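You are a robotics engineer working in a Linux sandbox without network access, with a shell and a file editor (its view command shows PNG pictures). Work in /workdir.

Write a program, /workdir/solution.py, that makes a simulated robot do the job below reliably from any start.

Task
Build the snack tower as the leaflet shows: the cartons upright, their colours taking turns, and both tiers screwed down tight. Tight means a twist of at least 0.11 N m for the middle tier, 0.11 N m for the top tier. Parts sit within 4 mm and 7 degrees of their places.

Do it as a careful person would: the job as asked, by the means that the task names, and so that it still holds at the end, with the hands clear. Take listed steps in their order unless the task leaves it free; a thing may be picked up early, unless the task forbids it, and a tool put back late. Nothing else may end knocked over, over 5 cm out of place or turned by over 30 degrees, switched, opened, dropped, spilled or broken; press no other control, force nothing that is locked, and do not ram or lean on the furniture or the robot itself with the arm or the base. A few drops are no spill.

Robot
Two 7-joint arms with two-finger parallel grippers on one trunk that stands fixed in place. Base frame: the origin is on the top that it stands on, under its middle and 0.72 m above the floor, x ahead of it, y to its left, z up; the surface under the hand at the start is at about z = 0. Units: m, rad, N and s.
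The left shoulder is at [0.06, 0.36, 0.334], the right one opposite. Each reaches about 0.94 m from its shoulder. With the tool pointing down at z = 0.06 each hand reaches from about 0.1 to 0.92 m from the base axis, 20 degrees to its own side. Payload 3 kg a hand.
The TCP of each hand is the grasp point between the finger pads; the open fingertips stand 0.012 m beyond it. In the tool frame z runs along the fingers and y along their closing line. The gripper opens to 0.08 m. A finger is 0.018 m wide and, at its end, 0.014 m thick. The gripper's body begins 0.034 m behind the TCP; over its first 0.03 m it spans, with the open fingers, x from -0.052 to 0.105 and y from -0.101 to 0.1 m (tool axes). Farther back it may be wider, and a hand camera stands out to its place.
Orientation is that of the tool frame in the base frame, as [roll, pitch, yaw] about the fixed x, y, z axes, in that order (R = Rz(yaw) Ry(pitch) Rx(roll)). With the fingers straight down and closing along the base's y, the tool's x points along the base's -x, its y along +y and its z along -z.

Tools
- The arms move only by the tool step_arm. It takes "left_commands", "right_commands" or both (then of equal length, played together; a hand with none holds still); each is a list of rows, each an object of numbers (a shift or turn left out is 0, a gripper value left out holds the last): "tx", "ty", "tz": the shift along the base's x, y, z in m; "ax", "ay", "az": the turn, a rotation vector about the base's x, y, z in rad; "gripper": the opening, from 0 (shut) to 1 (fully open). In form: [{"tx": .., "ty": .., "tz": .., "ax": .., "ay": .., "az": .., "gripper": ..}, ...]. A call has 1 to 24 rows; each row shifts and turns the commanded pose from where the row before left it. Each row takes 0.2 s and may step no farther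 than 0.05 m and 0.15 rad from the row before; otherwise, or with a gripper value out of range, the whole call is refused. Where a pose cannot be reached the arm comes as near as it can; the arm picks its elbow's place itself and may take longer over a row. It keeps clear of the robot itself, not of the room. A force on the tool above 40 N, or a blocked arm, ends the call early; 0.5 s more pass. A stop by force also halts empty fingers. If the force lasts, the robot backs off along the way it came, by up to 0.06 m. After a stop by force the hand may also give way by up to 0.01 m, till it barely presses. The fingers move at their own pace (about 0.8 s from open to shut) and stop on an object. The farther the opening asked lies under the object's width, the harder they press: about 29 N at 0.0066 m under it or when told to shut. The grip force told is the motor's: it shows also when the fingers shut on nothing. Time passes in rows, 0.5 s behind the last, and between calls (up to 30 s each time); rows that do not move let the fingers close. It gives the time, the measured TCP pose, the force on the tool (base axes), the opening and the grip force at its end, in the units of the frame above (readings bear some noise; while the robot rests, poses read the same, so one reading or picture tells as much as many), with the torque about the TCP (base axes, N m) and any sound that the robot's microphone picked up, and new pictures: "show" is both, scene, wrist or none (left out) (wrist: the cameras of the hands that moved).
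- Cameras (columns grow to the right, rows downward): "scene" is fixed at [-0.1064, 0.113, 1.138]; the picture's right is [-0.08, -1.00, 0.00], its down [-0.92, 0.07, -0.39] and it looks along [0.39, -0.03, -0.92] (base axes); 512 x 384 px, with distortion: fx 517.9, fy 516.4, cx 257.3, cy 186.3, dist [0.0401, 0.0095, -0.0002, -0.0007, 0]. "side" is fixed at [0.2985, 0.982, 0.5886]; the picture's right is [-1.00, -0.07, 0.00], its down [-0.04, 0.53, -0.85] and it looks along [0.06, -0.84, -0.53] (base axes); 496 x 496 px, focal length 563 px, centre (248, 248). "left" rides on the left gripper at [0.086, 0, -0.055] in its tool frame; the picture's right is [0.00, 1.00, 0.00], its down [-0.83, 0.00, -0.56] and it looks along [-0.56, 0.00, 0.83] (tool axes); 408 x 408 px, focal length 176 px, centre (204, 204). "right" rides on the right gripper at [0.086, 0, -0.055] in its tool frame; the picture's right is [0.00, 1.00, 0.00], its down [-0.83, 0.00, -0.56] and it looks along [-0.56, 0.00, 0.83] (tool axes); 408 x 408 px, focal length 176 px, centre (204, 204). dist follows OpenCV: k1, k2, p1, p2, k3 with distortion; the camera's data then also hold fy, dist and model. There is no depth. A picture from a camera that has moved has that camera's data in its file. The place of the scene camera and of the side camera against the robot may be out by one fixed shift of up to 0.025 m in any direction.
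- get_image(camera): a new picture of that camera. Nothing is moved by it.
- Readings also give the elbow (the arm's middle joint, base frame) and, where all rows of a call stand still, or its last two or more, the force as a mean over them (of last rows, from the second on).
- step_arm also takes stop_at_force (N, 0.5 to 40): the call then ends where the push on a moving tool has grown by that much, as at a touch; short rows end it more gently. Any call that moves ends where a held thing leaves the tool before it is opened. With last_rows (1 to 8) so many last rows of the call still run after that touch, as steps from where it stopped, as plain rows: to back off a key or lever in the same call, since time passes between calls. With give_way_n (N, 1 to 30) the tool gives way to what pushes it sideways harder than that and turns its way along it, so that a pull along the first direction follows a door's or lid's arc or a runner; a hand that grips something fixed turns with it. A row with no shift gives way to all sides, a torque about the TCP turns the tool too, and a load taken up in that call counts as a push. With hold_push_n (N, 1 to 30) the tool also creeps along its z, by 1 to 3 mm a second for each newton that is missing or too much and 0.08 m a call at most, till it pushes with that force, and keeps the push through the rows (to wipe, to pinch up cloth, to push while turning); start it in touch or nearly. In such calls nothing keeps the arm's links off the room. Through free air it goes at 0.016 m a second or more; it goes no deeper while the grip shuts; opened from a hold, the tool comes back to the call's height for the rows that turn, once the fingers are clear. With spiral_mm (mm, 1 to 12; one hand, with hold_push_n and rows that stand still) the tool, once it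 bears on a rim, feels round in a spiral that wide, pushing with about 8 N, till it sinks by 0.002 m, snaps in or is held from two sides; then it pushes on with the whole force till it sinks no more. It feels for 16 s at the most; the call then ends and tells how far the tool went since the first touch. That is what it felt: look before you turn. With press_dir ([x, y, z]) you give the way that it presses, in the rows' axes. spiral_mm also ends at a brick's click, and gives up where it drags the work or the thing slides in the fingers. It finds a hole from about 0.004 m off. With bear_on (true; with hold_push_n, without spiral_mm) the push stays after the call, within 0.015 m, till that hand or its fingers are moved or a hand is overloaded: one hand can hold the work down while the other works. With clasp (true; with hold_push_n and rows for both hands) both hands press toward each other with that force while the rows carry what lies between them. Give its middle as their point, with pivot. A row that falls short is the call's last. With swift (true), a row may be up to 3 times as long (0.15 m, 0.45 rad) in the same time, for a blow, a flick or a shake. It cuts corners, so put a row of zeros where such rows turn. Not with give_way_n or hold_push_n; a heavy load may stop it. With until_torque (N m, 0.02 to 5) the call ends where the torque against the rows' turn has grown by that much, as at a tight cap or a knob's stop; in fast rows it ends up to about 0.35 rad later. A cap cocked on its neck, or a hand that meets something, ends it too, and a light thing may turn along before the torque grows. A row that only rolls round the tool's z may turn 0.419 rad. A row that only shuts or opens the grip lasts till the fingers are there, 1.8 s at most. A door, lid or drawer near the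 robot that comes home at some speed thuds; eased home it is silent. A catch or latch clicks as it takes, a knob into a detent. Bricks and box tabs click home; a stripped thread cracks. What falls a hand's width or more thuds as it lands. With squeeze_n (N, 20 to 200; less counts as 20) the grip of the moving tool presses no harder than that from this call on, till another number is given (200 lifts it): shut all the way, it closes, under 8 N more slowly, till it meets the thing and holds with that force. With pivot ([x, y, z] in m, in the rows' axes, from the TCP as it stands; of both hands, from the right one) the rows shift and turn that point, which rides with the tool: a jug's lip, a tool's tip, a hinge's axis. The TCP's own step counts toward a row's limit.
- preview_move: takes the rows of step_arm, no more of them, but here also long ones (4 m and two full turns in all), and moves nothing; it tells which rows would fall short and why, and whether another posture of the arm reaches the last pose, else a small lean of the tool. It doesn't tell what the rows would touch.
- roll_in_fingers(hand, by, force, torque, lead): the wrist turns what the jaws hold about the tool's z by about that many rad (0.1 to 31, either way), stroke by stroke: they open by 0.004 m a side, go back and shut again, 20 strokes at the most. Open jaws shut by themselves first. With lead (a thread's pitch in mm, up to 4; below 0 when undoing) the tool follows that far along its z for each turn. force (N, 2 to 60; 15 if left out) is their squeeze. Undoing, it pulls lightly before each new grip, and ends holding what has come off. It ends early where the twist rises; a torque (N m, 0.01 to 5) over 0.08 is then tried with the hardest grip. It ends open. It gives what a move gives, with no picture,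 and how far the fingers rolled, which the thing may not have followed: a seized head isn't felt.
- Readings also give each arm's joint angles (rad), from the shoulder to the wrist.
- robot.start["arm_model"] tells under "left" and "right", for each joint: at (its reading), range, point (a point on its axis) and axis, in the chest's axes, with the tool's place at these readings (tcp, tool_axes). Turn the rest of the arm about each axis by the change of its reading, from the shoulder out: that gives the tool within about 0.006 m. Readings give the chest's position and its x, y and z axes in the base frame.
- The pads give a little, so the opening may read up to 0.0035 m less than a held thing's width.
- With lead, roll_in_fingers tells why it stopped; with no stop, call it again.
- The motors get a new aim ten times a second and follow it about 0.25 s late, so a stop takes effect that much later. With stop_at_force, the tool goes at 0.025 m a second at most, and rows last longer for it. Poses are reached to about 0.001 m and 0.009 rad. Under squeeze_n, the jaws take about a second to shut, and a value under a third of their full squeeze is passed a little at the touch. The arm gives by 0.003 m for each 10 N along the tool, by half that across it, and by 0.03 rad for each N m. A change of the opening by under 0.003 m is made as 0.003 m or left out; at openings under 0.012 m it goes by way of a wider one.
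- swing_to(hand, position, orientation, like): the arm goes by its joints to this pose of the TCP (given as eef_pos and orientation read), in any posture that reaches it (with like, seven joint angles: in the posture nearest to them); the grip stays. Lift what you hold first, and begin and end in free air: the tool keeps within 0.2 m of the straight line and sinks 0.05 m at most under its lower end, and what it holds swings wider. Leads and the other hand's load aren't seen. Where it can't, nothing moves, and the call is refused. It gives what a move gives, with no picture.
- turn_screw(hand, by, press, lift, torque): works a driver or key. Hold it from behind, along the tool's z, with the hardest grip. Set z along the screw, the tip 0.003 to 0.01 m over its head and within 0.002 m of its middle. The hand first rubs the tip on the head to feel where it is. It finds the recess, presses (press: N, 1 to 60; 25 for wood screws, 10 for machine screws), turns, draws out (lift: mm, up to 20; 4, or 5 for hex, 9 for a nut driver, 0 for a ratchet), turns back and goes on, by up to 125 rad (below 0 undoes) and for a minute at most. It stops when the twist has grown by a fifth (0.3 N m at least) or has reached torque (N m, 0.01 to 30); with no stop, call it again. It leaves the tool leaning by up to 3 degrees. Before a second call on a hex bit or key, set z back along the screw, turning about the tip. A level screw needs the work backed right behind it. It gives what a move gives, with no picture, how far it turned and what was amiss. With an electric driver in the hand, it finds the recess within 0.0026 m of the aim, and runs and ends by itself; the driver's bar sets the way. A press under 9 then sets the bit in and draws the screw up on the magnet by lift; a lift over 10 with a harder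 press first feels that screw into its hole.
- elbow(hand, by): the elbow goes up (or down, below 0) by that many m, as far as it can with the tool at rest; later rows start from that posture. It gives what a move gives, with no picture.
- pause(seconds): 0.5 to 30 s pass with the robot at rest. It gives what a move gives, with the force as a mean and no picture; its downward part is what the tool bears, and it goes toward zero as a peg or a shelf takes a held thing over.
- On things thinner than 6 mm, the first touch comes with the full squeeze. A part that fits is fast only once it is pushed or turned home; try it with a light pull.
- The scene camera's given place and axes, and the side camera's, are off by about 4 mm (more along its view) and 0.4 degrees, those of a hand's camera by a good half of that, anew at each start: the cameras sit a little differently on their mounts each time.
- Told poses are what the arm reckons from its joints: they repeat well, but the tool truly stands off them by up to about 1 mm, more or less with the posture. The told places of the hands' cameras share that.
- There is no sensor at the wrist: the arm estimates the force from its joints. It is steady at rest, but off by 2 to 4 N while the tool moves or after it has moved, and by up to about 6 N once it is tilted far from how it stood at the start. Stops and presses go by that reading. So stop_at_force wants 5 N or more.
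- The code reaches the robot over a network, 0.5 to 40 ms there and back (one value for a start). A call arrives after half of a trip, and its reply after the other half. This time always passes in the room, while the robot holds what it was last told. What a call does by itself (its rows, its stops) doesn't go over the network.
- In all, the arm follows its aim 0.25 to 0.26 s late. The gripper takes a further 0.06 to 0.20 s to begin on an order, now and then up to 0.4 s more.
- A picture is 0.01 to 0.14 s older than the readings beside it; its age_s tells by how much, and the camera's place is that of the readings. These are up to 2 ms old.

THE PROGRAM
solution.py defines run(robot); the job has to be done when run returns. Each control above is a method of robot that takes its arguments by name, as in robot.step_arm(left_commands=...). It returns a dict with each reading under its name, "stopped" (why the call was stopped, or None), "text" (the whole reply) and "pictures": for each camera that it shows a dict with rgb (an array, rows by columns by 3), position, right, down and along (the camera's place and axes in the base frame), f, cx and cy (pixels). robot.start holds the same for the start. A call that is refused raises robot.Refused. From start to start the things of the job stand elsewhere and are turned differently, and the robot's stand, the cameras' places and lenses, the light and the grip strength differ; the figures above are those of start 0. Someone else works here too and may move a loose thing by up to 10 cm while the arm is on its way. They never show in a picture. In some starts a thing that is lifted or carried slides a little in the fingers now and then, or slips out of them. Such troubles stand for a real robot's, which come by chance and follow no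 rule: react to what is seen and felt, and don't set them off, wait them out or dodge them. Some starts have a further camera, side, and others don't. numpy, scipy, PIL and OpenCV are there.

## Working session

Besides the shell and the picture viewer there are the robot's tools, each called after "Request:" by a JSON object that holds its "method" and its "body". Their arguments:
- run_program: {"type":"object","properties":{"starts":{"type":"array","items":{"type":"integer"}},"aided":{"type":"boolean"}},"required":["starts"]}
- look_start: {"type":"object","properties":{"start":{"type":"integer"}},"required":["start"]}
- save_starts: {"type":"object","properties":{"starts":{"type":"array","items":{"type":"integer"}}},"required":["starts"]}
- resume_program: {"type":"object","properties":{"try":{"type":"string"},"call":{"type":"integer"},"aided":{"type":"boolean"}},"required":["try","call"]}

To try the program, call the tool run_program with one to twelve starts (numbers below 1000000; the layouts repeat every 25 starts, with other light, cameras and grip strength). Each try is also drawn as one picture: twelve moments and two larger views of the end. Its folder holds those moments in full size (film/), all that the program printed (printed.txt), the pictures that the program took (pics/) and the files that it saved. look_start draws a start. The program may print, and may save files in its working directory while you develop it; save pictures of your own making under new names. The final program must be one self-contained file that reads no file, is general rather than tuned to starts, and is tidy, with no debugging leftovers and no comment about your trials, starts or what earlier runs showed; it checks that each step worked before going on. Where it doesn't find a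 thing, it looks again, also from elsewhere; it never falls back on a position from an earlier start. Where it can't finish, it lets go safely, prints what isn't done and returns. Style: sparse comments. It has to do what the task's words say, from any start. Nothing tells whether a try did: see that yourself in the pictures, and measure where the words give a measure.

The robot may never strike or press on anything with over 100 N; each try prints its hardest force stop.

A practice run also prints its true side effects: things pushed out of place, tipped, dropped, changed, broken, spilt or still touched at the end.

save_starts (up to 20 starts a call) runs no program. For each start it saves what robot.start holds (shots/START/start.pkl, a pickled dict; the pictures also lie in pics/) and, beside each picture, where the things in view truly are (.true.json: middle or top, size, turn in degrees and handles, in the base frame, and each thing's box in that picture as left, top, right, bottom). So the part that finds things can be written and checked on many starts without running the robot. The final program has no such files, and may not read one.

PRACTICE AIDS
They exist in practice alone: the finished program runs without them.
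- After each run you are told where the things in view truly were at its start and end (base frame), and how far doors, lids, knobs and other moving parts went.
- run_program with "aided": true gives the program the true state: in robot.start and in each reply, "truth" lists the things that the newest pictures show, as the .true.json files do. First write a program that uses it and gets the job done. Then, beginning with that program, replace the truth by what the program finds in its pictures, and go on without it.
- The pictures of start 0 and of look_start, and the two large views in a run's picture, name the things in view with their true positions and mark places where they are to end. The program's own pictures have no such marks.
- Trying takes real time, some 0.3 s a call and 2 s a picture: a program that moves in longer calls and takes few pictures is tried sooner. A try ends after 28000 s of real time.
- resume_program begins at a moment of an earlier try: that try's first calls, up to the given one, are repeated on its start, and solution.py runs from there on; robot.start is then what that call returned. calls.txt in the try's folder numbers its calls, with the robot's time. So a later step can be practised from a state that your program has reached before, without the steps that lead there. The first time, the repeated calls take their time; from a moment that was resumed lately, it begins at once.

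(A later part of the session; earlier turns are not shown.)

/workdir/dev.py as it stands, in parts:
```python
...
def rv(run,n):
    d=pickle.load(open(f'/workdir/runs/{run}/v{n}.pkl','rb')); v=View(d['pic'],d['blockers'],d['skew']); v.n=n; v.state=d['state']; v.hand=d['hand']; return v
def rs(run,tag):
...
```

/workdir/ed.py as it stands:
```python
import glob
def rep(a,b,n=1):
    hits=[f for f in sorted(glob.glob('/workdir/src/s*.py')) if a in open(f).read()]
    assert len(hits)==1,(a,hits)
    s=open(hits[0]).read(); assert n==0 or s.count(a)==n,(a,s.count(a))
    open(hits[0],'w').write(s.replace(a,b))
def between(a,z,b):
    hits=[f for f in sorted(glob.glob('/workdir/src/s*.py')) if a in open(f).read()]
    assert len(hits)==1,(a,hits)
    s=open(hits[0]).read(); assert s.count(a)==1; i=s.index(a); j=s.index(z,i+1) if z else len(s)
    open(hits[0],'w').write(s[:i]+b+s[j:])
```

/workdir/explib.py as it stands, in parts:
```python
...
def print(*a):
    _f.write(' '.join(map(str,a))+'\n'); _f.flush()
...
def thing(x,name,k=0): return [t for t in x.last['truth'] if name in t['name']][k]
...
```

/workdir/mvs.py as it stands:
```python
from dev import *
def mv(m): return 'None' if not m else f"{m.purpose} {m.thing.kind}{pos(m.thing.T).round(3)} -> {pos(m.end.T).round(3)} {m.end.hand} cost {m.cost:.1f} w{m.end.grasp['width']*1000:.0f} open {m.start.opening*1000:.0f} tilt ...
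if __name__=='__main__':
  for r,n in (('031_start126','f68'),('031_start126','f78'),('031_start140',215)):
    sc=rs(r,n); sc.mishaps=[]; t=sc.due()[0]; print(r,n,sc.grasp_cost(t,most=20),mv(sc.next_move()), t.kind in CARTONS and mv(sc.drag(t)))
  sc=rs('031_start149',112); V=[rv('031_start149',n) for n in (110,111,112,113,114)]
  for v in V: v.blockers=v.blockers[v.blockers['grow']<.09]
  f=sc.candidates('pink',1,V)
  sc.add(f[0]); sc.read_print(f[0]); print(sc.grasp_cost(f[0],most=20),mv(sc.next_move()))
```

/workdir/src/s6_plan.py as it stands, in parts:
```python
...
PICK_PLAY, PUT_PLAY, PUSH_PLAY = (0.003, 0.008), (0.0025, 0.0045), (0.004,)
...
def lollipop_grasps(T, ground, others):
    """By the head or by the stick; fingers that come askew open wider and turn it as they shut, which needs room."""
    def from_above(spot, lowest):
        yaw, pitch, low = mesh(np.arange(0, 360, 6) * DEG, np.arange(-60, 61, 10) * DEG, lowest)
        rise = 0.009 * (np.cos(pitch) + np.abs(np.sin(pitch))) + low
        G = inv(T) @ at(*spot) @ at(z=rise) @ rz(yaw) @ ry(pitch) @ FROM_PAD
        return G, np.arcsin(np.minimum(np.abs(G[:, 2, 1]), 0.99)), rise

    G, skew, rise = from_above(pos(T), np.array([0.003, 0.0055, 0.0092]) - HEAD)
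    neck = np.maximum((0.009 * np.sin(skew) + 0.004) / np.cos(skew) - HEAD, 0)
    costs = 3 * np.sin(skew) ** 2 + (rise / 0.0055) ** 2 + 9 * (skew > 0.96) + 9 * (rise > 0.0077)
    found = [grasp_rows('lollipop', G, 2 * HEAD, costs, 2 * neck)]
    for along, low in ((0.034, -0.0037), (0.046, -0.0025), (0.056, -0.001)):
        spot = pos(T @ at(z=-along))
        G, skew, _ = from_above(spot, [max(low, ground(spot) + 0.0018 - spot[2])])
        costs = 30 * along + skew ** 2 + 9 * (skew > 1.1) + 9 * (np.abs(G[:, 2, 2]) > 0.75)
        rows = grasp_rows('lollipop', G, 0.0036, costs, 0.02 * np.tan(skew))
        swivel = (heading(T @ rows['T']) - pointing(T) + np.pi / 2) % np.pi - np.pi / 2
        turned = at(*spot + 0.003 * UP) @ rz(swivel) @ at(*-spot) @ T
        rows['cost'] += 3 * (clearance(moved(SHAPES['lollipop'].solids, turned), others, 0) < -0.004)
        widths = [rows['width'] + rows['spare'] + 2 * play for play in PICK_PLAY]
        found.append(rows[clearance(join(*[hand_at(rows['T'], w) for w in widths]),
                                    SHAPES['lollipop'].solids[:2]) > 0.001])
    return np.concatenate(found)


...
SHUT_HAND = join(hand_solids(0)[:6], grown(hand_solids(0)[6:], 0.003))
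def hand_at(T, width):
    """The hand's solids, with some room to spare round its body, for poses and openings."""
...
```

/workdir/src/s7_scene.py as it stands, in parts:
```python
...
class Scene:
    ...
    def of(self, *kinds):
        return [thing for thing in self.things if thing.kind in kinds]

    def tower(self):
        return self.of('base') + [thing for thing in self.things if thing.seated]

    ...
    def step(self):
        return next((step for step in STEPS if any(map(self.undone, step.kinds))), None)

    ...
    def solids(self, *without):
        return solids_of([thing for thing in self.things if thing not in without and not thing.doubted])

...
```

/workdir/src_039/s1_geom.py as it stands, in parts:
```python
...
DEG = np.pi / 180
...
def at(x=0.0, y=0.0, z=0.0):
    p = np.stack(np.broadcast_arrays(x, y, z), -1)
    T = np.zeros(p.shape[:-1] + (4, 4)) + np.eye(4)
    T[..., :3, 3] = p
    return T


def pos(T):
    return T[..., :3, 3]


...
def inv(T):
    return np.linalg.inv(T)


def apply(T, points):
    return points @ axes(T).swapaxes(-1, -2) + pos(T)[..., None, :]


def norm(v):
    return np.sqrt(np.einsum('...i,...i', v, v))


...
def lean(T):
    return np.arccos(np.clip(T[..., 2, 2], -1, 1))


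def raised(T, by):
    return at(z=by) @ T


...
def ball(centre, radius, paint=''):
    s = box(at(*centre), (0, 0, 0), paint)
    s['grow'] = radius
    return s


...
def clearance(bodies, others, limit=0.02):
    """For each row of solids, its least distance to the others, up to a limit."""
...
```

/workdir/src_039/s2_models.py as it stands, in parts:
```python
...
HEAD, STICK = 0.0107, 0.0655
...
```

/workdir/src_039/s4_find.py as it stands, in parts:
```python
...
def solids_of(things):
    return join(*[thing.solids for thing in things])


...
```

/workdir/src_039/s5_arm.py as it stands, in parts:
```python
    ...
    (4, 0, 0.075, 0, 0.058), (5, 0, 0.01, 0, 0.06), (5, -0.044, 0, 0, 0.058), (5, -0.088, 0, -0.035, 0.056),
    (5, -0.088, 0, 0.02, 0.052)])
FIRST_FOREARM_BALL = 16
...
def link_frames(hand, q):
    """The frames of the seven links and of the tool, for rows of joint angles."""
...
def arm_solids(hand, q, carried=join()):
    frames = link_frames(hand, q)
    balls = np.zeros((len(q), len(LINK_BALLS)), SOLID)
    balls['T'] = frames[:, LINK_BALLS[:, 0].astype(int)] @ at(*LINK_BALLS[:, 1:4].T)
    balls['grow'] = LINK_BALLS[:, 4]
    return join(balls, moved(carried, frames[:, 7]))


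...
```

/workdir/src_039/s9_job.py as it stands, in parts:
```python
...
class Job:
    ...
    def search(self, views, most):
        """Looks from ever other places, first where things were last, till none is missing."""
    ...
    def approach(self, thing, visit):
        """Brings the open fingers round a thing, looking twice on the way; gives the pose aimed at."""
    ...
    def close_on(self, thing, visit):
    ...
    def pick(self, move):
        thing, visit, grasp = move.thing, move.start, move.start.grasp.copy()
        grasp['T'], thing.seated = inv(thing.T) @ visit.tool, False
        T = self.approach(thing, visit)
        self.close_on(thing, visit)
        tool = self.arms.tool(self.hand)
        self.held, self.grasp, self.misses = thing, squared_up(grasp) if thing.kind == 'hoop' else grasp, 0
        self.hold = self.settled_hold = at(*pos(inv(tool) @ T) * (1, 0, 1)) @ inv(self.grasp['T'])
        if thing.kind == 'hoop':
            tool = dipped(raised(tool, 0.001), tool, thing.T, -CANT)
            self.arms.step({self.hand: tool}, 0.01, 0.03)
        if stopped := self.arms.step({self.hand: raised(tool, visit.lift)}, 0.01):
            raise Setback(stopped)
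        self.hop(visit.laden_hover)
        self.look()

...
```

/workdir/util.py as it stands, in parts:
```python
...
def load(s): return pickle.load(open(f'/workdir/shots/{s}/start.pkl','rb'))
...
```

```bash
cd /workdir && grep -n "" runs/040_start325/out.txt | sed -n 10,125p | grep "step.*by(0.0 0.0 0.0|0.0 0.0 -\|MOVE" | cut -c1-210
```

```text
10:MOVE seat middle[ 0.309 -0.081  0.009] lean 0 -> [0.325 0.134 0.116] lean 0 right cost 0.1 w30 tilt 0/0 [0.0s] real 90
31:   39 62.5 step r n13 by(0.0 0.0 0.0|0.0 0.0 -293.8) e(0.8 -0.4 -2.5|-0.2 -0.1 -0.8) F[4.6, 0.0, 2.4] Tz -0.1 z169.0 w28.9 
36:   44 73.6 step r n12 by(0.0 0.0 0.0|0.0 0.0 -268.8) e(-1.3 0.4 -0.9|0.0 0.3 -0.5) F[-2.8, -2.4, 3.9] Tz 0.01 z168.0 w28.9 
41:   49 83.7 step r n12 by(0.0 0.0 0.0|0.0 0.0 -268.0) e(-0.8 -0.3 -0.8|-0.1 0.1 0.0) F[-2.3, -4.2, 4.4] Tz -0.03 z167.3 w28.9 
46:   54 92.6 step r n8 by(0.0 0.0 0.0|0.0 0.0 -174.3) e(-0.4 -0.5 -0.3|-0.4 0.1 0.0) F[1.8, -8.8, 3.2] Tz -0.05 z167.7 w28.9 
47:   55 96.5 step r n17 by(0.0 0.0 0.0|0.0 0.0 -105.0) e(-0.5 0.9 -0.8|0.1 -0.3 12.1) F[-2.4, -1.9, 1.9] Tz -0.07 z166.9 w29.1 STOP  row 16 (right hand): the torque grew by the amount asked; t
52:   60 103.6 step r n22 by(0.0 0.0 0.0|0.0 0.0 -137.5) e(-0.2 0.3 -0.1|0.2 -0.0 135.1) F[0.3, 0.8, 2.1] Tz -0.01 z166.6 w29.6 STOP  row 2 (right hand): the torque grew by the amount asked; th
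56:MOVE seat top[ 0.492 -0.103  0.009] lean 0 -> [0.326 0.133 0.182] lean 0 right cost 0.1 w40 tilt 0/0 [0.0s] real 220
75:   82 141.3 step r n13 by(0.0 0.0 0.0|0.0 0.0 -289.6) e(1.5 -1.1 -2.2|-0.2 -0.2 -0.5) F[4.5, -3.3, 2.4] Tz -0.08 z208.1 w41.0 
80:   87 153.8 step r n12 by(0.0 0.0 0.0|0.0 0.0 -267.5) e(-1.0 2.4 -0.1|0.4 -0.2 -0.0) F[1.5, 4.0, 3.8] Tz -0.04 z208.2 w40.8 
85:   92 164.7 step r n12 by(0.0 0.0 0.0|0.0 0.0 -268.3) e(1.7 -0.8 2.8|0.1 -0.1 -0.5) F[3.4, -3.8, 6.1] Tz -0.08 z210.9 w40.8 
90:   97 174.3 step r n7 by(0.0 0.0 0.0|0.0 0.0 -157.6) e(-3.0 2.4 -0.7|0.4 -0.6 0.1) F[-0.3, 3.5, 3.4] Tz -0.17 z210.9 w39.6 
91:   98 181.8 step r n19 by(0.0 0.0 0.0|0.0 0.0 -114.6) e(3.4 -2.4 -1.3|0.5 -0.0 -0.0) F[4.6, -3.6, 1.6] Tz -0.08 z209.6 w39.4 
96:   103 198.0 step r n22 by(0.0 0.0 0.0|0.0 0.0 -137.5) e(-4.7 1.4 -3.5|0.0 -0.5 0.3) F[-3.8, -1.9, 4.3] Tz 0.05 z207.6 w39.4 
97:   104 202.7 step r n21 by(0.0 0.0 0.0|0.0 0.0 -131.0) e(1.1 -1.2 -0.6|-0.1 -0.1 -0.6) F[-4.1, -4.5, 4.4] Tz -0.05 z207.0 w39.4 
102:   109 214.6 step r n22 by(0.0 0.0 0.0|0.0 0.0 -137.5) e(1.8 -0.9 -0.9|0.1 0.2 18.8) F[2.3, -1.3, 3.4] Tz -0.15 z205.6 w39.8 STOP  row 21 (right hand): the torque grew by the amount asked; t
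103:   110 215.6 step r n22 by(0.0 0.0 0.0|0.0 0.0 -137.5) e(-0.7 -0.2 -0.3|-0.1 -0.1 132.8) F[-0.9, 0.3, 2.8] Tz -0.1 z205.3 w39.8 STOP  row 3 (right hand): the torque grew by the amount asked; th
107:MOVE seat lollipop[ 0.433 -0.225  0.018] lean 83 -> [0.314 0.147 0.266] lean 0 right cost 1.6 w21 tilt 10/73 [0.3s] real 425
```

```bash
cd /workdir && export OMP_NUM_THREADS=1 && sed -n 274,292p runs/040_start365/out.txt | cut -c1-210; echo; sed -n 380,412p runs/040_start365/out.txt | cut -c1-210; echo; grep -B8 -A2 "STOP.*blocked" runs/031_start137/out.txt | cut -c1-190;  grep -B4 -A3 "STOP.*blocked" runs/028_start71/out.txt | cut -c1-190; cat > t5.py <<'E'
import glob,pickle,os
for d in sorted(glob.glob('runs/03[59]_start*')):
    n=len(glob.glob(d+'/v*.pkl')); Y=[]
    for rng in (range(1,30),range(n,n-60,-1)):
        for k in rng:
            tr=[t for t in pickle.load(open(f'{d}/v{k}.pkl','rb'))['state'].get('truth') or [] if 'base' in t['name']]
            if tr: Y.append(tr[0]['yaw']); break
    print(d[5:],round((Y[-1]-Y[0]+180)%360-180),end='; ')
E
python t5.py
```

```text
   267 418.0 step l n1 g0.0 e(0.0 0.0 -0.1|0.0 0.0 0.0) F[1.7, -1.3, 1.3] Tz 0.02 z16.5 w19.5 
   268 419.1 step l n3 by(0.0 0.0 26.0|0.0 0.0 0.0) e(0.4 -0.2 0.4|0.1 0.1 -0.0) F[1.3, 0.8, -0.8] Tz 0.07 z42.9 w19.5 
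   269 420.2 swin l dq 0.01 e(0.2 0.1 -0.2) q[ 0.9  0.5  0.5  2.1  0.2  0.4 -1. ] z133.6 w19.5 
  look v62 0.0s hold q0.84 (-0.0 0.0 -1.1|-0.0 -0.0 0.0) err(0.8 -1.1 -0.7) tilt 81.7/84;
 PUT aside lollipop[ 0.153 -0.252  0.128] lean 82 -> [ 0.45  -0.127  0.022] lean 82 left cost 3.5 w21 tilt 20 [0.4s]
   271 423.4 swin l dq 0.01 e(-0.0 -0.1 0.5) q[ 0.5  0.4  0.3  2.2 -0.6  0.2  0.4] z143.4 w19.5 
  look v63 0.0s hold q0.84 (-0.0 0.0 -1.1|-0.0 -0.0 0.0) err(2.3 0.2 -0.6) tilt 80.9/83;
   273 427.6 step l n18 by(0.3 0.3 -89.3|0.3 2.1 -0.5) e(0.3 -1.2 -0.5|0.2 0.1 -0.2) F[1.8, -0.6, -0.6] Tz -0.08 z53.6 w19.5 
  look v64 0.0s hold q0.84 (-0.0 0.0 -1.1|-0.0 -0.0 0.0) err(1.8 0.3 -1.3) tilt 82.4/85;
   275 428.9 step l n4 by(-0.4 1.5 -21.0|-0.2 -0.1 0.1) e(1.0 -8.1 18.7|-0.8 -0.3 0.2) F[1.8, 0.3, -1.7] Tz -0.08 z51.3 w19.5 STOP  row 4 (left hand): the arm was blocked (forearm on somethin
  look v65 0.0s hold q0.84 (-0.0 0.0 -1.1|-0.0 -0.0 0.0) err(2.2 0.5 -1.3) tilt 81.4/84;
   277 429.8 step l n1 by(-0.9 8.0 2.6|0.8 0.3 -0.2) e(0.2 0.6 -0.4|0.1 -0.1 0.1) F[1.9, -1.1, -1.1] Tz 0.04 z53.5 w19.5 
SETBACK it did not go in
 PUT aside lollipop[ 0.451 -0.135  0.046] lean 81 -> [ 0.42  -0.11   0.022] lean 82 left cost 3.3 w21 tilt 20 [0.4s]
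   278 434.6 swin l dq 0.04 e(3.6 1.4 -4.2) q[ 0.6  0.5  0.2  1.9  0.2  0.9 -2.3] z138.9 w0.0 STOP eft hand): the held thing left the tool; the commanded pose 
SETBACK stopped (left hand): the held thing left the tool; the commanded pose is now the measured one
   279 438.6 swin l dq 0.01 e(-0.4 0.2 -0.2) q[ 0.8  0.6  0.1  1.5 -0.   1.2  0.1] z201.0 w0.0 
  look v66 0.1s DOUBT lollipop[ 0.42 -0.11  0.02]
   281 441.3 swin l dq 0.01 e(0.0 -0.4 -0.2) q[ 0.8  0.1  0.3  2.3 -0.5  0.6  1.5] z188.5 w0.0 

  look v87 0.1s lollipop q0.84 d(-1.9 -1.2 0.6|0.2 0.0 1.5) err(0.6 0.2 0.4) tilt 82.2/82;
   362 568.0 step l n24 by(-23.2 -21.0 -113.6|-0.0 0.2 1.8) e(-0.0 -0.5 0.9|0.2 0.2 0.0) F[1.4, -0.5, -0.4] Tz 0.01 z32.0 w41.4 
  look v88 0.1s lollipop q0.87 d(-0.1 -0.0 -0.1|-0.2 -0.0 0.0) err(0.5 0.2 0.4) tilt 82.3/82;
   364 570.2 step l n8 by(-3.2 -2.9 -15.4|-0.2 -0.3 -0.0) e(-0.9 0.3 -0.1|-0.3 0.2 -0.1) F[2.4, -0.3, 1.5] Tz -0.01 z16.5 w41.4 
   365 571.4 step l n1 g0.0 e(0.4 -1.5 3.2|-0.2 -0.0 0.1) F[0.3, -1.7, 4.4] Tz -0.06 z19.7 w0.0 
   366 572.9 step l n1 g41.5 e(0.0 0.2 0.0|0.0 0.0 0.0) F[0.9, -0.3, -0.6] Tz -0.07 z19.7 w41.6 
   367 573.9 step l n2 by(3.8 3.7 14.1|0.0 0.0 0.0) e(0.2 1.0 -3.4|0.4 0.0 -0.0) F[0.9, -0.3, -1.7] Tz -0.04 z30.4 w41.6 
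   368 575.0 swin l dq 0.01 e(-0.1 0.3 -0.9) q[1.1 0.8 0.2 1.5 0.2 0.8 1.8] z143.9 w41.6 
SETBACK the grasp missed
   369 576.7 swin l dq 0.01 e(0.2 0.3 0.2) q[1.  0.5 0.3 2.  0.3 0.6 1.7] z143.8 w41.6 
   370 582.3 swin l dq 0.06 e(-0.7 0.0 0.2) q[ 1.   0.8  0.2  1.2  0.1  1.2 -2. ] z180.3 w41.6 
  look v89 0.0s
MOVE rake lollipop[0.313 0.077 0.258] lean 0 -> [ 0.206 -0.34   0.065] lean 15 left cost 2.9 w21 tilt 10/19 [4.3s] real 950
   372 589.8 swin l dq 0.04 e(-0.1 0.6 -0.2) q[ 1.7 -0.6 -0.7  2.4 -0.5  1.5 -3.4] z378.8 w41.6 
   373 590.7 step l n1 g37.4 e(0.3 -0.5 0.0|0.0 0.0 0.0) F[0.8, -1.8, -1.4] Tz 0.0 z378.8 w37.6 
  look v90 0.1s lollipop q0.82 d(5.6 -2.7 -0.0|0.0 0.0 0.0) err(0.3 -2.2 -1.0) tilt 0.0/4;
SETBACK things are not where they were
 SEATED lollipop (0.0 0.0 -0.0|0.0 0.0 0.0)
MOVE push lollipop[ 0.208 -0.325  0.011] lean 82 -> [ 0.206 -0.355  0.011] lean 82 left cost 14.1 w0 tilt 20/20 [5.5s] real 966
   375 598.0 swin l dq 0.01 e(0.5 -0.1 -0.5) q[ 1.3 -0.4 -0.2  2.6 -0.3  0.9 -2.7] z322.3 w37.6 
   376 600.2 swin l dq 0.04 e(0.1 -0.1 -0.0) q[ 1.   0.4  0.3  2.1 -0.1  0.3 -1.9] z156.1 w37.6 
   377 601.3 step l n1 g0.0 e(0.0 0.1 0.0|-0.1 0.5 -0.1) F[1.6, -0.8, -1.4] Tz -0.04 z156.1 w0.0 
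  look v91 0.1s lollipop q0.86 d(3.0 -0.9 -0.2|-0.0 -0.0 0.4) err(0.7 0.4 0.1) tilt 82.4/82;
   379 606.7 step l n24 by(1.0 -31.0 -114.7|0.1 0.5 0.1) e(-0.8 -0.6 -0.1|0.4 -0.3 -0.1) F[2.0, 0.8, -0.5] Tz -0.05 z41.3 w0.0 
  look v92 0.1s lollipop q0.85 d(-0.0 -0.1 -0.2|0.1 0.0 -0.2) err(0.6 0.3 -0.1) tilt 82.3/82;
   381 608.9 step l n8 by(0.9 -4.7 -14.0|-0.4 0.4 -0.1) e(0.4 1.2 -0.9|-0.2 -0.1 0.1) F[1.8, 0.1, -0.5] Tz 0.04 z26.4 w0.0 
   382 611.9 step l n15 by(-2.0 -35.1 0.9|0.2 0.1 -0.1) e(-0.3 10.9 1.9|-0.3 -0.1 0.1) F[1.8, 1.0, -1.2] Tz -0.1 z29.2 w8.0 STOP  row 13 (left hand): the force on the tool passed its limit 
   383 612.7 step l n1 by(0.2 4.0 0.0|0.0 0.0 0.0) e(0.2 -0.2 0.5|0.0 0.0 0.0) F[0.6, 0.2, -1.6] Tz 0.04 z29.7 w0.0 
   384 613.4 step l n1 g0.0 e(0.1 -0.1 0.1|0.0 0.0 0.0) F[0.6, 0.1, -1.5] Tz 0.03 z29.8 w0.0 
   385 614.3 step l n2 by(0.2 5.2 14.1|0.0 0.0 0.0) e(0.2 -0.3 -0.3|0.0 0.0 0.0) F[2.0, -0.9, -2.2] Tz -0.12 z43.6 w0.0 
   386 615.3 swin l dq 0.03 e(0.0 0.3 -0.6) q[ 1.   0.6  0.3  1.9 -0.1  0.3 -1.9] z131.1 w0.0 
   387 616.8 swin l dq 0.05 e(0.2 0.0 0.3) q[ 1.   0.5  0.2  1.8  0.2  0.7 -1.4] z180.3 w0.0 
  look v93 0.0s DOUBT lollipop[ 0.21 -0.35  0.01]

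   REFUSED [ 1.02  0.54  0.35  2.    0.12  0.35 -0.8 ] it found no way there; nothing moved
   499 791.9 step l n8 by(0.9 -0.6 89.4|-0.5 -0.2 0.3) e(0.6 0.0 0.2|-0.1 0.0 -0.2) F[-1.3, 0.9, -1.4] Tz 0.12 z132.4 w2.9 
  look v136 0.1s hold q0.77 (0.1 -0.0 0.4|-0.0 0.0 -0.0) err(-2.4 1.7 -0.4) tilt 81.9/83;
 PUT aside lollipop[ 0.167 -0.315  0.126] lean 82 -> [ 0.41  -0.15   0.022] lean 82 left cost 3.4 w4 tilt 20 [0.5s]
   501 795.5 swin l dq 0.02 e(0.0 -0.2 -0.0) q[ 0.6  0.4  0.3  2.3 -0.9  0.2  1. ] z143.5 w2.9 
  look v137 0.1s hold q0.77 (0.1 -0.0 0.4|-0.0 0.0 -0.0) err(-2.3 -1.0 -0.8) tilt 79.4/80;
   503 799.7 step l n18 by(0.3 0.6 -89.1|1.5 2.9 -0.8) e(-1.4 -2.0 0.0|-0.0 -0.4 0.2) F[-1.3, 1.2, -0.3] Tz 0.0 z54.4 w2.9 
  look v138 0.1s hold q0.77 (0.1 -0.0 0.4|-0.0 0.0 -0.0) err(-1.7 -0.9 -0.5) tilt 81.9/83;
   505 800.9 step l n4 by(1.2 1.7 -20.8|0.0 0.5 -0.2) e(-3.1 -7.6 16.1|-0.6 -0.3 -0.5) F[-1.6, 1.3, -1.1] Tz -0.09 z49.7 w2.9 STOP  row 4 (left hand): the arm was blocked (forearm on somethi
  look v139 0.1s hold q0.77 (0.1 -0.0 0.4|-0.0 0.0 -0.0) err(-2.0 -0.8 -0.9) tilt 81.6/82;
   507 801.7 step l n1 by(3.4 7.5 4.7|0.6 0.3 0.4) e(-0.3 -0.2 0.4|-0.1 -0.0 0.1) F[-2.1, 0.6, 1.0] Tz -0.01 z54.8 w2.9 
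   1067 2139.4 swin l dq 0.03 e(0.1 0.2 -0.1) q[ 0.4  0.3  0.5  1.5 -0.3  1.2 -1. ] z478.6 w30.6 
   1068 2141.7 swin l dq 0.04 e(0.1 1.1 0.3) q[ 0.8  1.1  0.9  1.1 -0.6  1.2 -1.3] z149.6 w30.6 
   1069 2143.6 step l n1 g15.0 e(-0.3 -0.9 -0.2|0.0 0.0 0.0) F[0.4, 2.6, 0.0] Tz 0.2 z149.4 w14.8 
  look v306 0.1s lollipop q0.84 d(-0.0 -0.2 -0.5|0.3 -0.5 0.2) err(-1.6 -0.9 0.6) tilt 82.4/82;
   1071 2145.0 swin l dq 0.02 e(2.2 0.4 10.3) q[ 0.9  1.3  0.8  1.  -0.7  1.1 -1.2] z40.5 w14.8 STOP eft hand): the arm was blocked (forearm on something outside
SETBACK stopped (left hand): the arm was blocked (forearm on something outside); the commanded pose is now the measured one
MOVE aside lollipop[ 0.167 -0.425  0.011] lean 82 -> [ 0.45  -0.29   0.022] lean 82 right cost 6.6 w4 tilt 10/10 [2.9s] real 4178
   1072 2150.4 swin l dq 0.01 e(0.5 0.5 0.5) q[ 0.4  0.3  0.4  1.4 -0.4  1.3 -1.2] z425.5 w14.8 
035_start146 -1; 035_start147 -1; 035_start151 -7; 035_start153 0; 035_start154 -1; 035_start156 0; 035_start159 0; 035_start165 -2; 035_start166 0; 035_start170 -2; 035_start172 -5; 035_start174 0; 039_start312 -2; 039_start313 -5; 039_start314 -2; 039_start315 -1; 039_start316 -1; 039_start317 -2; 039_start318 0; 039_start319 -3; 039_start320 -1; 039_start321 -3; 039_start322 -3; 039_start323 -2; 
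```

```bash
cd /workdir && export OMP_NUM_THREADS=1 && sed -n 30,118p src/s5_arm.py | grep -n -A14 "def link_frames\|def arm_solids\|def frames" | head -60; cat > t6.py <<'E'
from mvs import *
for R,n,h,q in (('040_start365',65,'left',None),('031_start137',139,'left',None),('028_start71',306,'left',[0.9,1.3,0.8,1.,-0.7,1.1,-1.2])):
    sc=rs(R,n); q=np.array(q if q else sc.d['q'][h]); A=arm_solids(h,q[None],SHUT_HAND)[0]; o=[]
    for t in sc.things:
        if t is sc.held: continue
        c=np.array([clearance(A[None,k:k+1],t.solids,.2)[0] for k in range(len(A))])
        o+=[(round(c[k]*1000,1),int(k),t.kind,pos(A['T'][k]).round(3),pos(t.T).round(3)) for k in np.argsort(c)[:3]]
    print(R,q.round(2)); [print('  ',*x) for x in sorted(o,key=lambda x:x[0])[:7]]
E
python t6.py
```

```text
2:def link_frames(hand, q):
3-    """The frames of the seven links and of the tool, for rows of joint angles."""
4-    T, frames = SHOULDER[hand], []
5-    for k, angle in enumerate((q * SENSE[hand]).T):
6-        T = T @ {3: UPPER_ARM, 4: FOREARM, 6: WRIST}.get(k, np.eye(4)) @ turn(2 - k % 2, angle)
7-        frames.append(T)
8-    return np.stack(frames + [T @ FLANGE], -3)
9-
10-
11-def tool_at(hand, q):
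12-    return link_frames(hand, q)[..., 7, :, :]
13-
14-
15:def arm_solids(hand, q, carried=join()):
16-    frames = link_frames(hand, q)
17-    balls = np.zeros((len(q), len(LINK_BALLS)), SOLID)
18-    balls['T'] = frames[:, LINK_BALLS[:, 0].astype(int)] @ at(*LINK_BALLS[:, 1:4].T)
19-    balls['grow'] = LINK_BALLS[:, 4]
20-    return join(balls, moved(carried, frames[:, 7]))
21-
22-
23-def joint_margin(q):
24-    return np.minimum(q - LOWEST, HIGHEST - q).min(-1)
25-
26-
27-def awkwardness(q):
28-    crowded = np.maximum(0.45 - np.minimum(q - LOWEST, HIGHEST - q), 0)
29-    return (5 * dot(crowded, crowded) + 0.5 * q[..., 2] ** 2 + 0.1 * q[..., 0] ** 2 + 0.12 * q[..., 4] ** 2
040_start365 [ 0.67  0.66  0.16  2.07 -0.65  0.08  0.51]
   16.5 21 top [0.405 0.007 0.22 ] [0.315 0.09  0.178]
   28.0 28 parts board [ 0.446 -0.14   0.048] [ 0.37  -0.205  0.001]
   28.0 25 parts board [ 0.457 -0.131  0.048] [ 0.37  -0.205  0.001]
   41.4 29 parts board [ 0.435 -0.14   0.065] [ 0.37  -0.205  0.001]
   49.8 21 middle [0.405 0.007 0.22 ] [0.315 0.09  0.112]
   50.6 22 top [ 0.401 -0.037  0.232] [0.315 0.09  0.178]
   51.3 21 lollipop [0.405 0.007 0.22 ] [0.313 0.077 0.258]
031_start137 [ 0.73  0.59  0.13  2.14 -1.1   0.11  1.15]
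   22.8 21 top [ 0.378 -0.     0.235] [0.342 0.115 0.178]
   26.9 21 yellow [ 0.378 -0.     0.235] [0.372 0.077 0.145]
   28.8 25 parts board [ 0.396 -0.124  0.047] [ 0.378 -0.2   -0.001]
   28.8 28 parts board [ 0.386 -0.135  0.047] [ 0.378 -0.2   -0.001]
   42.2 26 parts board [ 0.397 -0.114  0.064] [ 0.378 -0.2   -0.001]
   48.7 33 hoop [ 0.314 -0.056  0.083] [0.342 0.115 0.032]
   49.0 21 lollipop [ 0.378 -0.     0.235] [0.331 0.107 0.258]
028_start71 [ 0.9  1.3  0.8  1.  -0.7  1.1 -1.2]
   17.3 11 lollipop [0.251 0.089 0.323] [0.299 0.058 0.258]
   30.3 25 parts board [ 0.227 -0.403  0.045] [ 0.38  -0.254 -0.001]
   31.8 28 lollipop [ 0.222 -0.39   0.046] [ 0.167 -0.425  0.011]
   32.1 28 parts board [ 0.222 -0.39   0.046] [ 0.38  -0.254 -0.001]
   32.2 25 lollipop [ 0.227 -0.403  0.045] [ 0.167 -0.425  0.011]
   39.2 25 holder [ 0.227 -0.403  0.045] [ 0.279 -0.353  0.008]
   41.1 26 holder [ 0.233 -0.41   0.063] [ 0.279 -0.353  0.008]
```

```bash
cd /workdir && export OMP_NUM_THREADS=1 && cat > t6.py <<'E'
from mvs import *
for R,n,h in (('040_start365',65,'left'),('031_start137',139,'left')):
    sc=rs(R,n); q=np.array(sc.d['q'][h]); F=link_frames(h,q[None])[0]
    S=solids_of(sc.tower())
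    print(R,'elbow',pos(F[3]).round(3),rv(R,n).state['left_elbow'],'wrist',pos(F[4]).round(3),'y4',F[4][:3,1].round(2),'z4',F[4][:3,2].round(2))
    for z in (0,-.04,-.08,-.12,-.16,-.2,-.25,-.3):
        print(z,[round(1000*clearance(ball(apply(F[4],np.array([[0,y,z]]))[0],0)[None],S,.3)[0]) for y in (-.09,-.06,-.03,0,.03,.06,.09)])
    print([(t.kind,pos(t.T).round(2)) for t in sc.things if t.kind in('leaflet','lollipop')])
E
python t6.py; grep -n "SHAPES\['top'\]\|SHAPES\['middle'\]\|SHAPES\['leaflet'\]" -A4 src/s2_models.py
```

```text
040_start365 elbow [0.254 0.191 0.535] [0.254, 0.1901, 0.5351] wrist [0.396 0.005 0.219] y4 [0.97 0.18 0.17] z4 [ 0.22 -0.35 -0.91]
0 [50, 49, 57, 71, 89, 111, 135]
-0.04 [66, 61, 67, 83, 101, 120, 142]
-0.08 [55, 49, 56, 74, 98, 124, 151]
-0.12 [67, 61, 67, 83, 105, 130, 156]
-0.16 [93, 89, 94, 106, 124, 146, 170]
-0.2 [127, 123, 127, 136, 151, 170, 191]
-0.25 [172, 170, 172, 180, 191, 206, 224]
-0.3 [219, 217, 219, 225, 235, 247, 263]
[('leaflet', array([0.51, 0.22, 0.  ])), ('lollipop', array([0.31, 0.08, 0.26])), ('lollipop', array([ 0.21, -0.32,  0.01])), ('lollipop', array([ 0.45, -0.13,  0.05]))]
031_start137 elbow [0.234 0.188 0.55 ] [0.234, 0.188, 0.55] wrist [0.369 0.003 0.231] y4 [ 0.9  -0.3   0.32] z4 [ 0.21 -0.34 -0.92]
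0 [50, 52, 61, 77, 96, 118, 142]
-0.04 [69, 67, 71, 85, 105, 129, 154]
-0.08 [70, 63, 67, 82, 102, 127, 153]
-0.12 [84, 78, 82, 94, 113, 136, 160]
-0.16 [111, 106, 109, 119, 134, 154, 176]
-0.2 [143, 139, 142, 150, 162, 179, 199]
-0.25 [188, 185, 186, 193, 203, 217, 233]
-0.3 [234, 232, 233, 238, 247, 258, 273]
[('leaflet', array([0.49, 0.21, 0.  ])), ('lollipop', array([ 0.41, -0.16,  0.04])), ('lollipop', array([ 0.3 , -0.25,  0.02])), ('lollipop', array([0.33, 0.11, 0.26]))]
123:SHAPES['middle'] = Shape(drum(0.072, 0.0035, 0.0045, 'beige'), drum(0.066, 0, 0.004),
124-                         box(MIDDLE_POCKETS @ at(z=0.0059), (0.0451, 0.024, 0.0118), 'brown'),
125-                         drum(0.0147, 0.0045, 0.065, 'beige'), drum(0.004, 0.065, MIDDLE_SEAT + SCREW))
126:SHAPES['top'] = Shape(drum(0.056, 0.0035, 0.0045, 'beige'), drum(0.050, 0, 0.004), drum(0.020, 0.0045, 0.035, 'beige'),
127-                      drum(0.0023, -0.0014, -0.0013, 'brown', HOLES))
128-SHAPES['lollipop'] = Shape(ball((0, 0, 0), HEAD, 'orange'), drum(0.0072, -0.014, -0.004), drum(0.0045, -0.024, -0.014),
129-                           drum(0.0018, 0.0012 - STICK, -0.022, 'white'), step=0.002)
130-# The wrapper's outline: radius and height of points on it, and the way out from each.
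--
141:SHAPES['leaflet'] = Shape(block((0, 0.02), (-0.21, 0.21), (-0.001, 0), 'paper'),
142-                          box(ry(-60 * DEG) @ at(0.15, 0, -0.001), (0.30, 0.42, 0.002), 'paper'), step=0.01)
143-TABLE_WIDTH = 1.218
```

View /workdir/runs/040_start365/film.png

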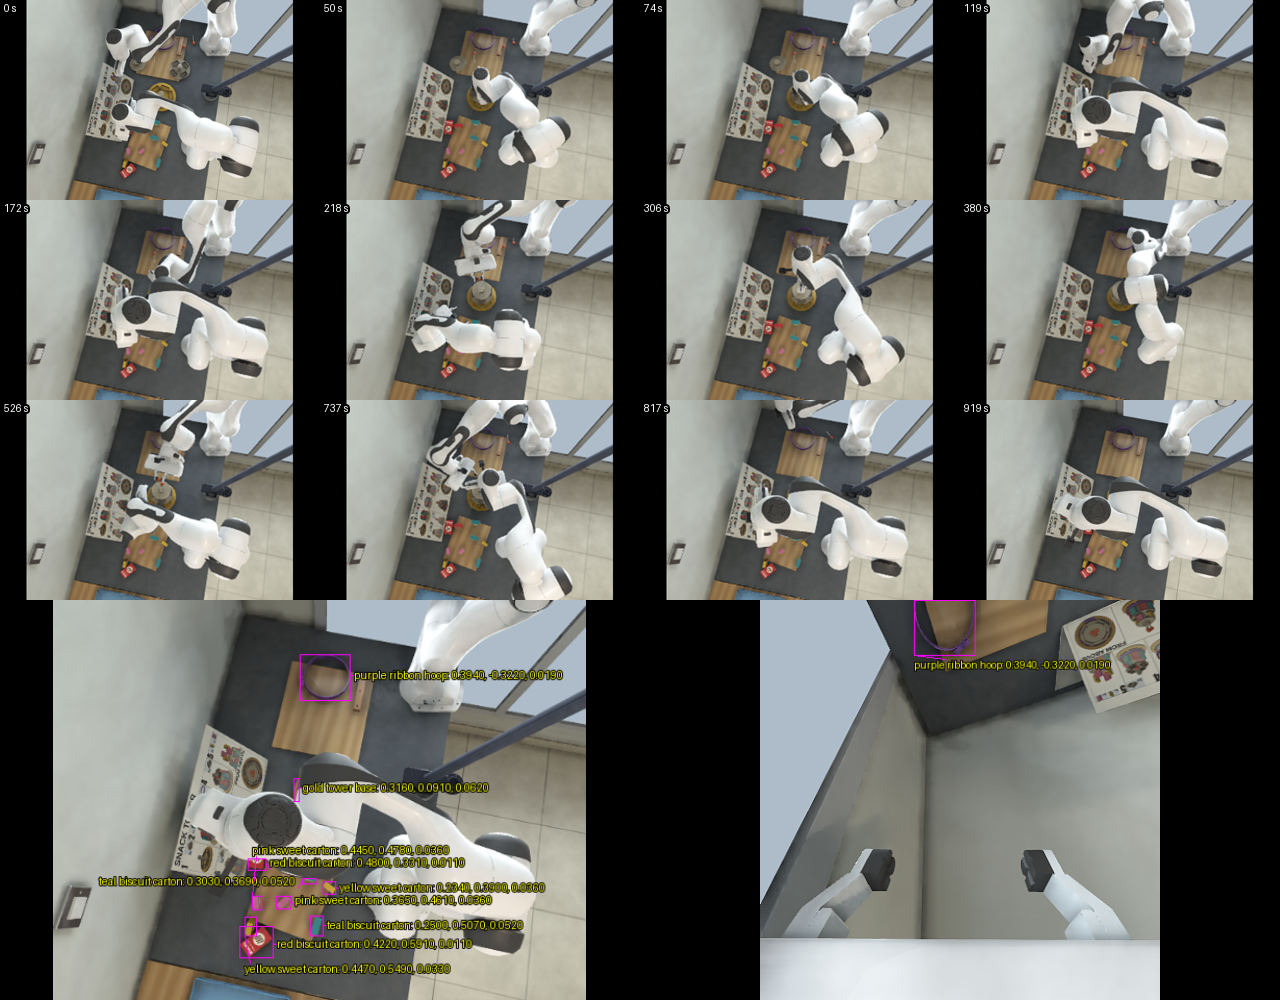

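```bash
cd /workdir && export OMP_NUM_THREADS=1 && python - <<'E'
from ed import *
rep("    (5, -0.088, 0, 0.02, 0.052)])","    (5, -0.088, 0, 0.02, 0.052), (5, 0, -0.03, 0, 0.057)])")
E
cat > t7.py <<'E'
from mvs import *
import re
for f in sorted(glob.glob('runs/03[5-9]_start*/out.txt')+glob.glob('runs/040_start*/out.txt')):
    R=f.split('/')[1]; L=open(f).read().split('\n'); mvl=''
    for i,l in enumerate(L):
        if l.startswith('MOVE'): mvl=l
        if ' w4 ' in mvl and 'lollipop' in mvl and ' g0.0 ' in l:
            n=int(re.search(r'look v(\d+)',L[i-2]).group(1)) if 'look' in L[i-2] else int(re.search(r'look v(\d+)',L[i-3]).group(1))
            sc=rs(R,n); v=rv(R,n); by=np.array(re.search(r'by\(([^|]*)',L[i-1]).group(1).split(),float)/1000
            T=at(*by)@v.tool; t=min(sc.of('lollipop'),key=lambda t:norm(pos(t.T-T))); G=inv(t.T)@T; w=v.state[v.hand+'_width']
            cl=[clearance(hand_at(T[None],[x])[:,:6],sc.solids(t))[0]*1000 for x in (w,w/2,.004)]
            spot=pos(t.T@at(z=pos(G@at(z=.003))[2])); low=apply(T,np.array([[-.009,0,.012],[.009,0,.012]]))[:,2].min()
            res='MISS' if any('grasp missed' in x for x in L[i:i+7]) else 'slip' if any('SETBACK stop' in x for x in L[i:i+5]) else 'ok'
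            print(R,n,res,f'along {-pos(G@at(z=.003))[2]*1000:.0f} skew {np.arcsin(abs(G[2,1]))/DEG:.0f} tilt {180-lean(T)/DEG:.0f} open {w*1000:.0f} clear',np.round(cl,1),f'stick z {spot[2]*1000:.1f} tip z {low*1000:.1f} lean {lean(t.T)/DEG:.0f}',re.search(r'e\([^|]*',l).group(0),l.split(' w')[1][:4],re.search(r'err.*',L[i-2]+L[i-3]).group(0)[:35]); mvl=''
E
python t7.py
```

```text
035_start146 143 ok along 33 skew 14 tilt 20 open 15 clear [2.7 2.8 2.8] stick z 14.7 tip z 10.9 lean 83 e(0.8 -0.4 0.5 2.9  err(0.6 0.4 0.4) tilt 82.7/82;   50
035_start146 175 ok along 45 skew 10 tilt 10 open 23 clear [20. 20. 20.] stick z 4.2 tip z 2.3 lean 82 e(-0.1 0.1 0.0 2.9  err(-1.3 -1.2 -0.4) tilt 82.1/82;  
035_start153 117 MISS along 45 skew 3 tilt 10 open 11 clear [2.3 4.1 4.1] stick z 13.4 tip z 10.8 lean 82 e(0.0 0.2 1.2 0.0  err(-0.3 -1.2 0.7) tilt 82.3/82;   
035_start153 132 ok along 32 skew 3 tilt 0 open 10 clear [2.7 2.7 2.7] stick z 11.2 tip z 9.4 lean 77 e(-0.1 0.0 0.2 2.5  err(-0.9 -1.2 -0.7) tilt 76.6/77;  
035_start156 216 MISS along 47 skew 15 tilt 10 open 26 clear [20. 20. 20.] stick z 15.9 tip z 13.3 lean 98 e(-0.3 0.3 -0.2 0.0  err(0.3 -1.3 0.4) tilt 97.6/97;   7
035_start156 221 ok along 33 skew 20 tilt 20 open 17 clear [20. 20. 20.] stick z 6.7 tip z 2.8 lean 82 e(0.2 0.0 1.3 2.7  err(0.2 -1.8 0.4) tilt 82.3/82;   7
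035_start165 381 MISS along 45 skew 49 tilt 10 open 43 clear [3.2 3.3 3.4] stick z 13.0 tip z 9.6 lean 82 e(-0.8 -2.0 4.7 0.0  err(-1.0 0.9 0.4) tilt 82.1/82;   1
035_start166 173 MISS along 45 skew 13 tilt 20 open 14 clear [20. 20. 20.] stick z 4.8 tip z 2.5 lean 83 e(0.6 -0.8 1.7 0.0  err(0.1 -1.0 0.0) tilt 82.7/82;   6
035_start166 178 MISS along 45 skew 23 tilt 20 open 18 clear [16.5 17.3 17.7] stick z 4.5 tip z 2.0 lean 82 e(1.1 -0.1 3.3 0.0  err(-0.4 -0.9 -0.1) tilt 82.1/82;  
035_start166 183 MISS along 45 skew 13 tilt 20 open 14 clear [16.6 17.2 17.5] stick z 5.1 tip z 2.9 lean 82 e(0.9 -0.3 2.3 0.0  err(1.2 -1.0 0.3) tilt 82.5/82;   6
035_start166 188 ok along 45 skew 26 tilt 20 open 18 clear [16.8 17.2 17.5] stick z 4.6 tip z 2.1 lean 82 e(0.1 0.0 -0.3 2.5  err(0.2 -0.4 -0.1) tilt 82.4/82;   
039_start312 128 ok along 33 skew 16 tilt 20 open 26 clear [10.9 16.6 20. ] stick z 6.8 tip z 3.1 lean 82 e(0.1 0.1 -0.4 2.7  err(-0.4 0.9 0.5) tilt 82.5/82;   4
039_start313 162 ok along 45 skew 28 tilt 10 open 20 clear [20. 20. 20.] stick z 5.2 tip z 2.5 lean 82 e(0.0 0.0 0.2 2.6  err(0.9 -0.6 0.6) tilt 82.1/82;   5
039_start315 377 MISS along 44 skew 20 tilt 30 open 17 clear [2.5 2.5 2.5] stick z 11.2 tip z 9.3 lean 79 e(-0.2 -1.3 3.1 0.0  err(0.2 -0.8 0.3) tilt 79.4/79;   1
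039_start316 149 ok along 33 skew 10 tilt 30 open 13 clear [5.3 6.9 7.1] stick z 7.8 tip z 3.3 lean 83 e(-0.8 0.1 0.0 2.9  err(-1.2 0.9 1.5) tilt 83.1/82;   5
039_start316 171 MISS along 45 skew 40 tilt 20 open 27 clear [3.5 5.4 6.8] stick z 6.0 tip z 2.6 lean 83 e(1.0 0.0 3.0 0.0  err(1.3 1.0 1.1) tilt 82.8/82;   61
039_start319 141 ok along 33 skew 8 tilt 30 open 12 clear [4.2 7.3 8.3] stick z 5.9 tip z 2.2 lean 82 e(-0.1 0.1 0.1 2.7  err(0.9 -0.9 -0.4) tilt 82.0/82;   
040_start325 38 ok along 33 skew 2 tilt 10 open 10 clear [20. 20. 20.] stick z 6.8 tip z 2.6 lean 82 e(-0.1 -0.2 -0.3 2.7  err(-0.1 -0.6 0.5) tilt 82.3/82;   
040_start325 55 ok along 44 skew 2 tilt 0 open 21 clear [8.6 9.2 9.5] stick z 7.9 tip z 4.6 lean 75 e(0.1 0.0 0.0 2.6  err(0.8 -2.0 0.3) tilt 75.1/74;   2
040_start331 39 ok along 35 skew 16 tilt 20 open 26 clear [20. 20. 20.] stick z 14.5 tip z 9.6 lean 97 e(0.0 -0.1 0.0 2.7  err(-0.3 -1.3 0.5) tilt 97.4/97;   
040_start337 40 ok along 33 skew 16 tilt 20 open 17 clear [15.8 19.6 20. ] stick z 5.9 tip z 2.3 lean 82 e(0.1 0.0 0.1 2.7  err(0.4 -2.9 -0.3) tilt 81.8/82;   
040_start340 74 MISS along 45 skew 51 tilt 20 open 35 clear [ 0.4 -0.2 -1.1] stick z 5.0 tip z 3.9 lean 82 e(-0.1 -0.5 1.0 0.0  err(0.7 0.6 0.5) tilt 81.8/82;   31
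040_start340 79 ok along 45 skew 37 tilt 10 open 25 clear [3.1 3.2 3.3] stick z 4.8 tip z 3.0 lean 82 e(0.0 0.0 -0.1 2.8  err(-0.3 0.6 0.2) tilt 82.3/82;   3
040_start346 52 MISS along 47 skew 21 tilt 30 open 18 clear [5.  4.1 4. ] stick z 25.0 tip z 20.6 lean 98 e(-0.7 0.1 -0.1 0.0  err(-0.4 -0.2 1.2) tilt 98.3/97;   
040_start346 83 ok along 45 skew 54 tilt 10 open 36 clear [12.4 15.9 18.6] stick z 5.9 tip z 3.1 lean 83 e(0.3 0.0 0.2 2.9  err(-0.5 -0.6 1.2) tilt 82.5/82;   
040_start365 88 MISS along 55 skew 58 tilt 20 open 41 clear [ 8.6  1.7 -0.7] stick z 3.8 tip z 2.6 lean 82 e(0.4 -1.5 3.2 0.0  err(0.5 0.2 0.4) tilt 82.3/82;   36
040_start365 120 MISS along 55 skew 2 tilt 0 open 20 clear [20. 20. 20.] stick z 4.3 tip z 3.5 lean 83 e(0.5 -0.1 2.7 0.0  err(0.5 1.0 0.7) tilt 82.8/82;   50
040_start365 125 ok along 55 skew 16 tilt 0 open 15 clear [20. 20. 20.] stick z 3.9 tip z 2.4 lean 82 e(0.0 0.0 -0.1 2.6  err(0.1 0.3 0.6) tilt 82.2/82;   52
040_start371 29 MISS along 34 skew 8 tilt 10 open 24 clear [4.4 3.8 3.4] stick z 18.5 tip z 15.7 lean 90 e(0.4 -0.8 2.0 0.0  err(-0.1 -1.1 3.5) tilt 89.8/82;   
040_start371 33 ok along 33 skew 3 tilt 10 open 11 clear [2.4 2.4 2.4] stick z 14.4 tip z 10.7 lean 82 e(0.5 0.1 0.2 2.7  err(-0.8 -0.3 0.2) tilt 81.7/82;   
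040_start371 80 ok along 33 skew 13 tilt 10 open 24 clear [20. 20. 20.] stick z 7.0 tip z 3.2 lean 83 e(0.0 0.1 0.1 2.7  err(-0.2 -0.6 0.7) tilt 82.6/82;   
040_start390 94 MISS along 54 skew 31 tilt 30 open 22 clear [2.9 2.9 2.9] stick z 8.4 tip z 5.7 lean 78 e(-0.3 -0.4 0.5 0.0  err(-0.4 -0.9 0.8) tilt 78.1/78;   
040_start390 109 MISS along 44 skew 46 tilt 20 open 31 clear [ 3.  -1.7 -1.7] stick z 9.4 tip z 6.6 lean 77 e(-0.6 -1.2 2.5 0.0  err(1.3 -1.1 1.2) tilt 76.5/76;   4
040_start396 29 ok along 33 skew 8 tilt 10 open 12 clear [1.3 1.3 1.3] stick z 14.5 tip z 10.5 lean 83 e(0.0 0.1 0.0 2.7  err(-0.4 -0.9 0.2) tilt 82.6/82;   
040_start396 60 ok along 33 skew 9 tilt 10 open 12 clear [20. 20. 20.] stick z 6.9 tip z 2.9 lean 82 e(-0.3 -0.1 0.0 2.7  err(0.2 -1.3 0.7) tilt 82.4/82;   2
040_start415 76 MISS along 45 skew 52 tilt 30 open 35 clear [ 5.  -0.3 -4.5] stick z 4.9 tip z 2.1 lean 82 e(0.0 -2.2 5.1 0.0  err(0.9 0.2 0.2) tilt 82.4/82;   32
040_start415 115 MISS along 33 skew 28 tilt 10 open 20 clear [1.9 1.9 1.9] stick z 13.1 tip z 9.1 lean 77 e(-3.2 -1.3 5.1 0.0  err(0.0 -0.7 1.2) tilt 77.3/78;   5
040_start415 133 ok along 54 skew 28 tilt 0 open 30 clear [ 8.7 13.2 16.5] stick z 4.2 tip z 2.0 lean 75 e(0.1 0.1 0.0 2.8  err(0.3 -1.0 -0.9) tilt 75.0/74;   
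```

```bash
cd /workdir && export OMP_NUM_THREADS=1 && grep -c "(5, 0, -0.03, 0, 0.057)" src/s5_arm.py; python - <<'E'
from ed import *
rep("""        widths = [rows['width'] + rows['spare'] + 2 * play for play in PICK_PLAY]
""","""        rows = rows[clearance(hand_at(T @ rows['T'], rows['width']), others, 0.001) > 0.0008]
        widths = [rows['width'] + rows['spare'] + 2 * play for play in PICK_PLAY]
""")
rep("""        T = self.approach(thing, visit)
        self.close_on(thing, visit)
        tool =""","""        T = self.approach(thing, visit)
        if thing.kind == 'lollipop' and grasp['width'] < HEAD:
            # The fingertips go right down to the ground, or they would ride over the thin stick.
            self.arms.step({self.hand: raised(T, -0.0018)}, 0.001, stop_at_force=6)
        self.close_on(thing, visit)
        tool =""")
E
grep -n "LINK_BALLS\|:-11\|-5:" src/*.py | cut -c1-150; (time ./ma.sh 1 3 12) 2>&1 | tail -12 | cut -c1-250
```

```text
1
src/s5_arm.py:12:LINK_BALLS = np.array([
src/s5_arm.py:46:    balls = np.zeros((len(q), len(LINK_BALLS)), SOLID)
src/s5_arm.py:47:    balls['T'] = frames[:, LINK_BALLS[:, 0].astype(int)] @ at(*LINK_BALLS[:, 1:4].T)
src/s5_arm.py:48:    balls['grow'] = LINK_BALLS[:, 4]
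src/s6_plan.py:166:        arm, load = np.split(arm_solids(self.hand, q, carried), [len(LINK_BALLS) + len(SHUT_HAND)], 1)
src/s6_plan.py:167:        arm['grow'][:, :len(LINK_BALLS)] += 0.006
src/s6_plan.py:347:    blockers = join(grown(solids, 0.007 * (solids['grow'] != 0)), other_arm[1, :-11], other_arm[1, -5:])
src/s7_scene.py:179:                thing.views = thing.views[-5:] + [view] * (quality > 0.45)
3 1 left: [] turned [19, 19] calls 483 setbacks 2 aside 4 push 0 [moved red, slip lollipop, FELL lollipop, HIT holder] 58s
12 1 left: [] turned [19, 19] calls 581 setbacks 6 aside 5 push 0 [slid teal, slip red, FELL red, slid hoop, slip middle, FELL middle, moved base, slid lollipop, slip lollipop, FELL lollipop, HIT holder, HIT lollipop, HIT hoop] 73s
3:  1 the held thing left the tool 1 things are not where they were 
12:  1 it hangs otherwise than thought 4 the held thing left the tool 1 the hole is not seen from two si 

real	1m13.772s
user	2m7.969s
sys	0m0.808s
```

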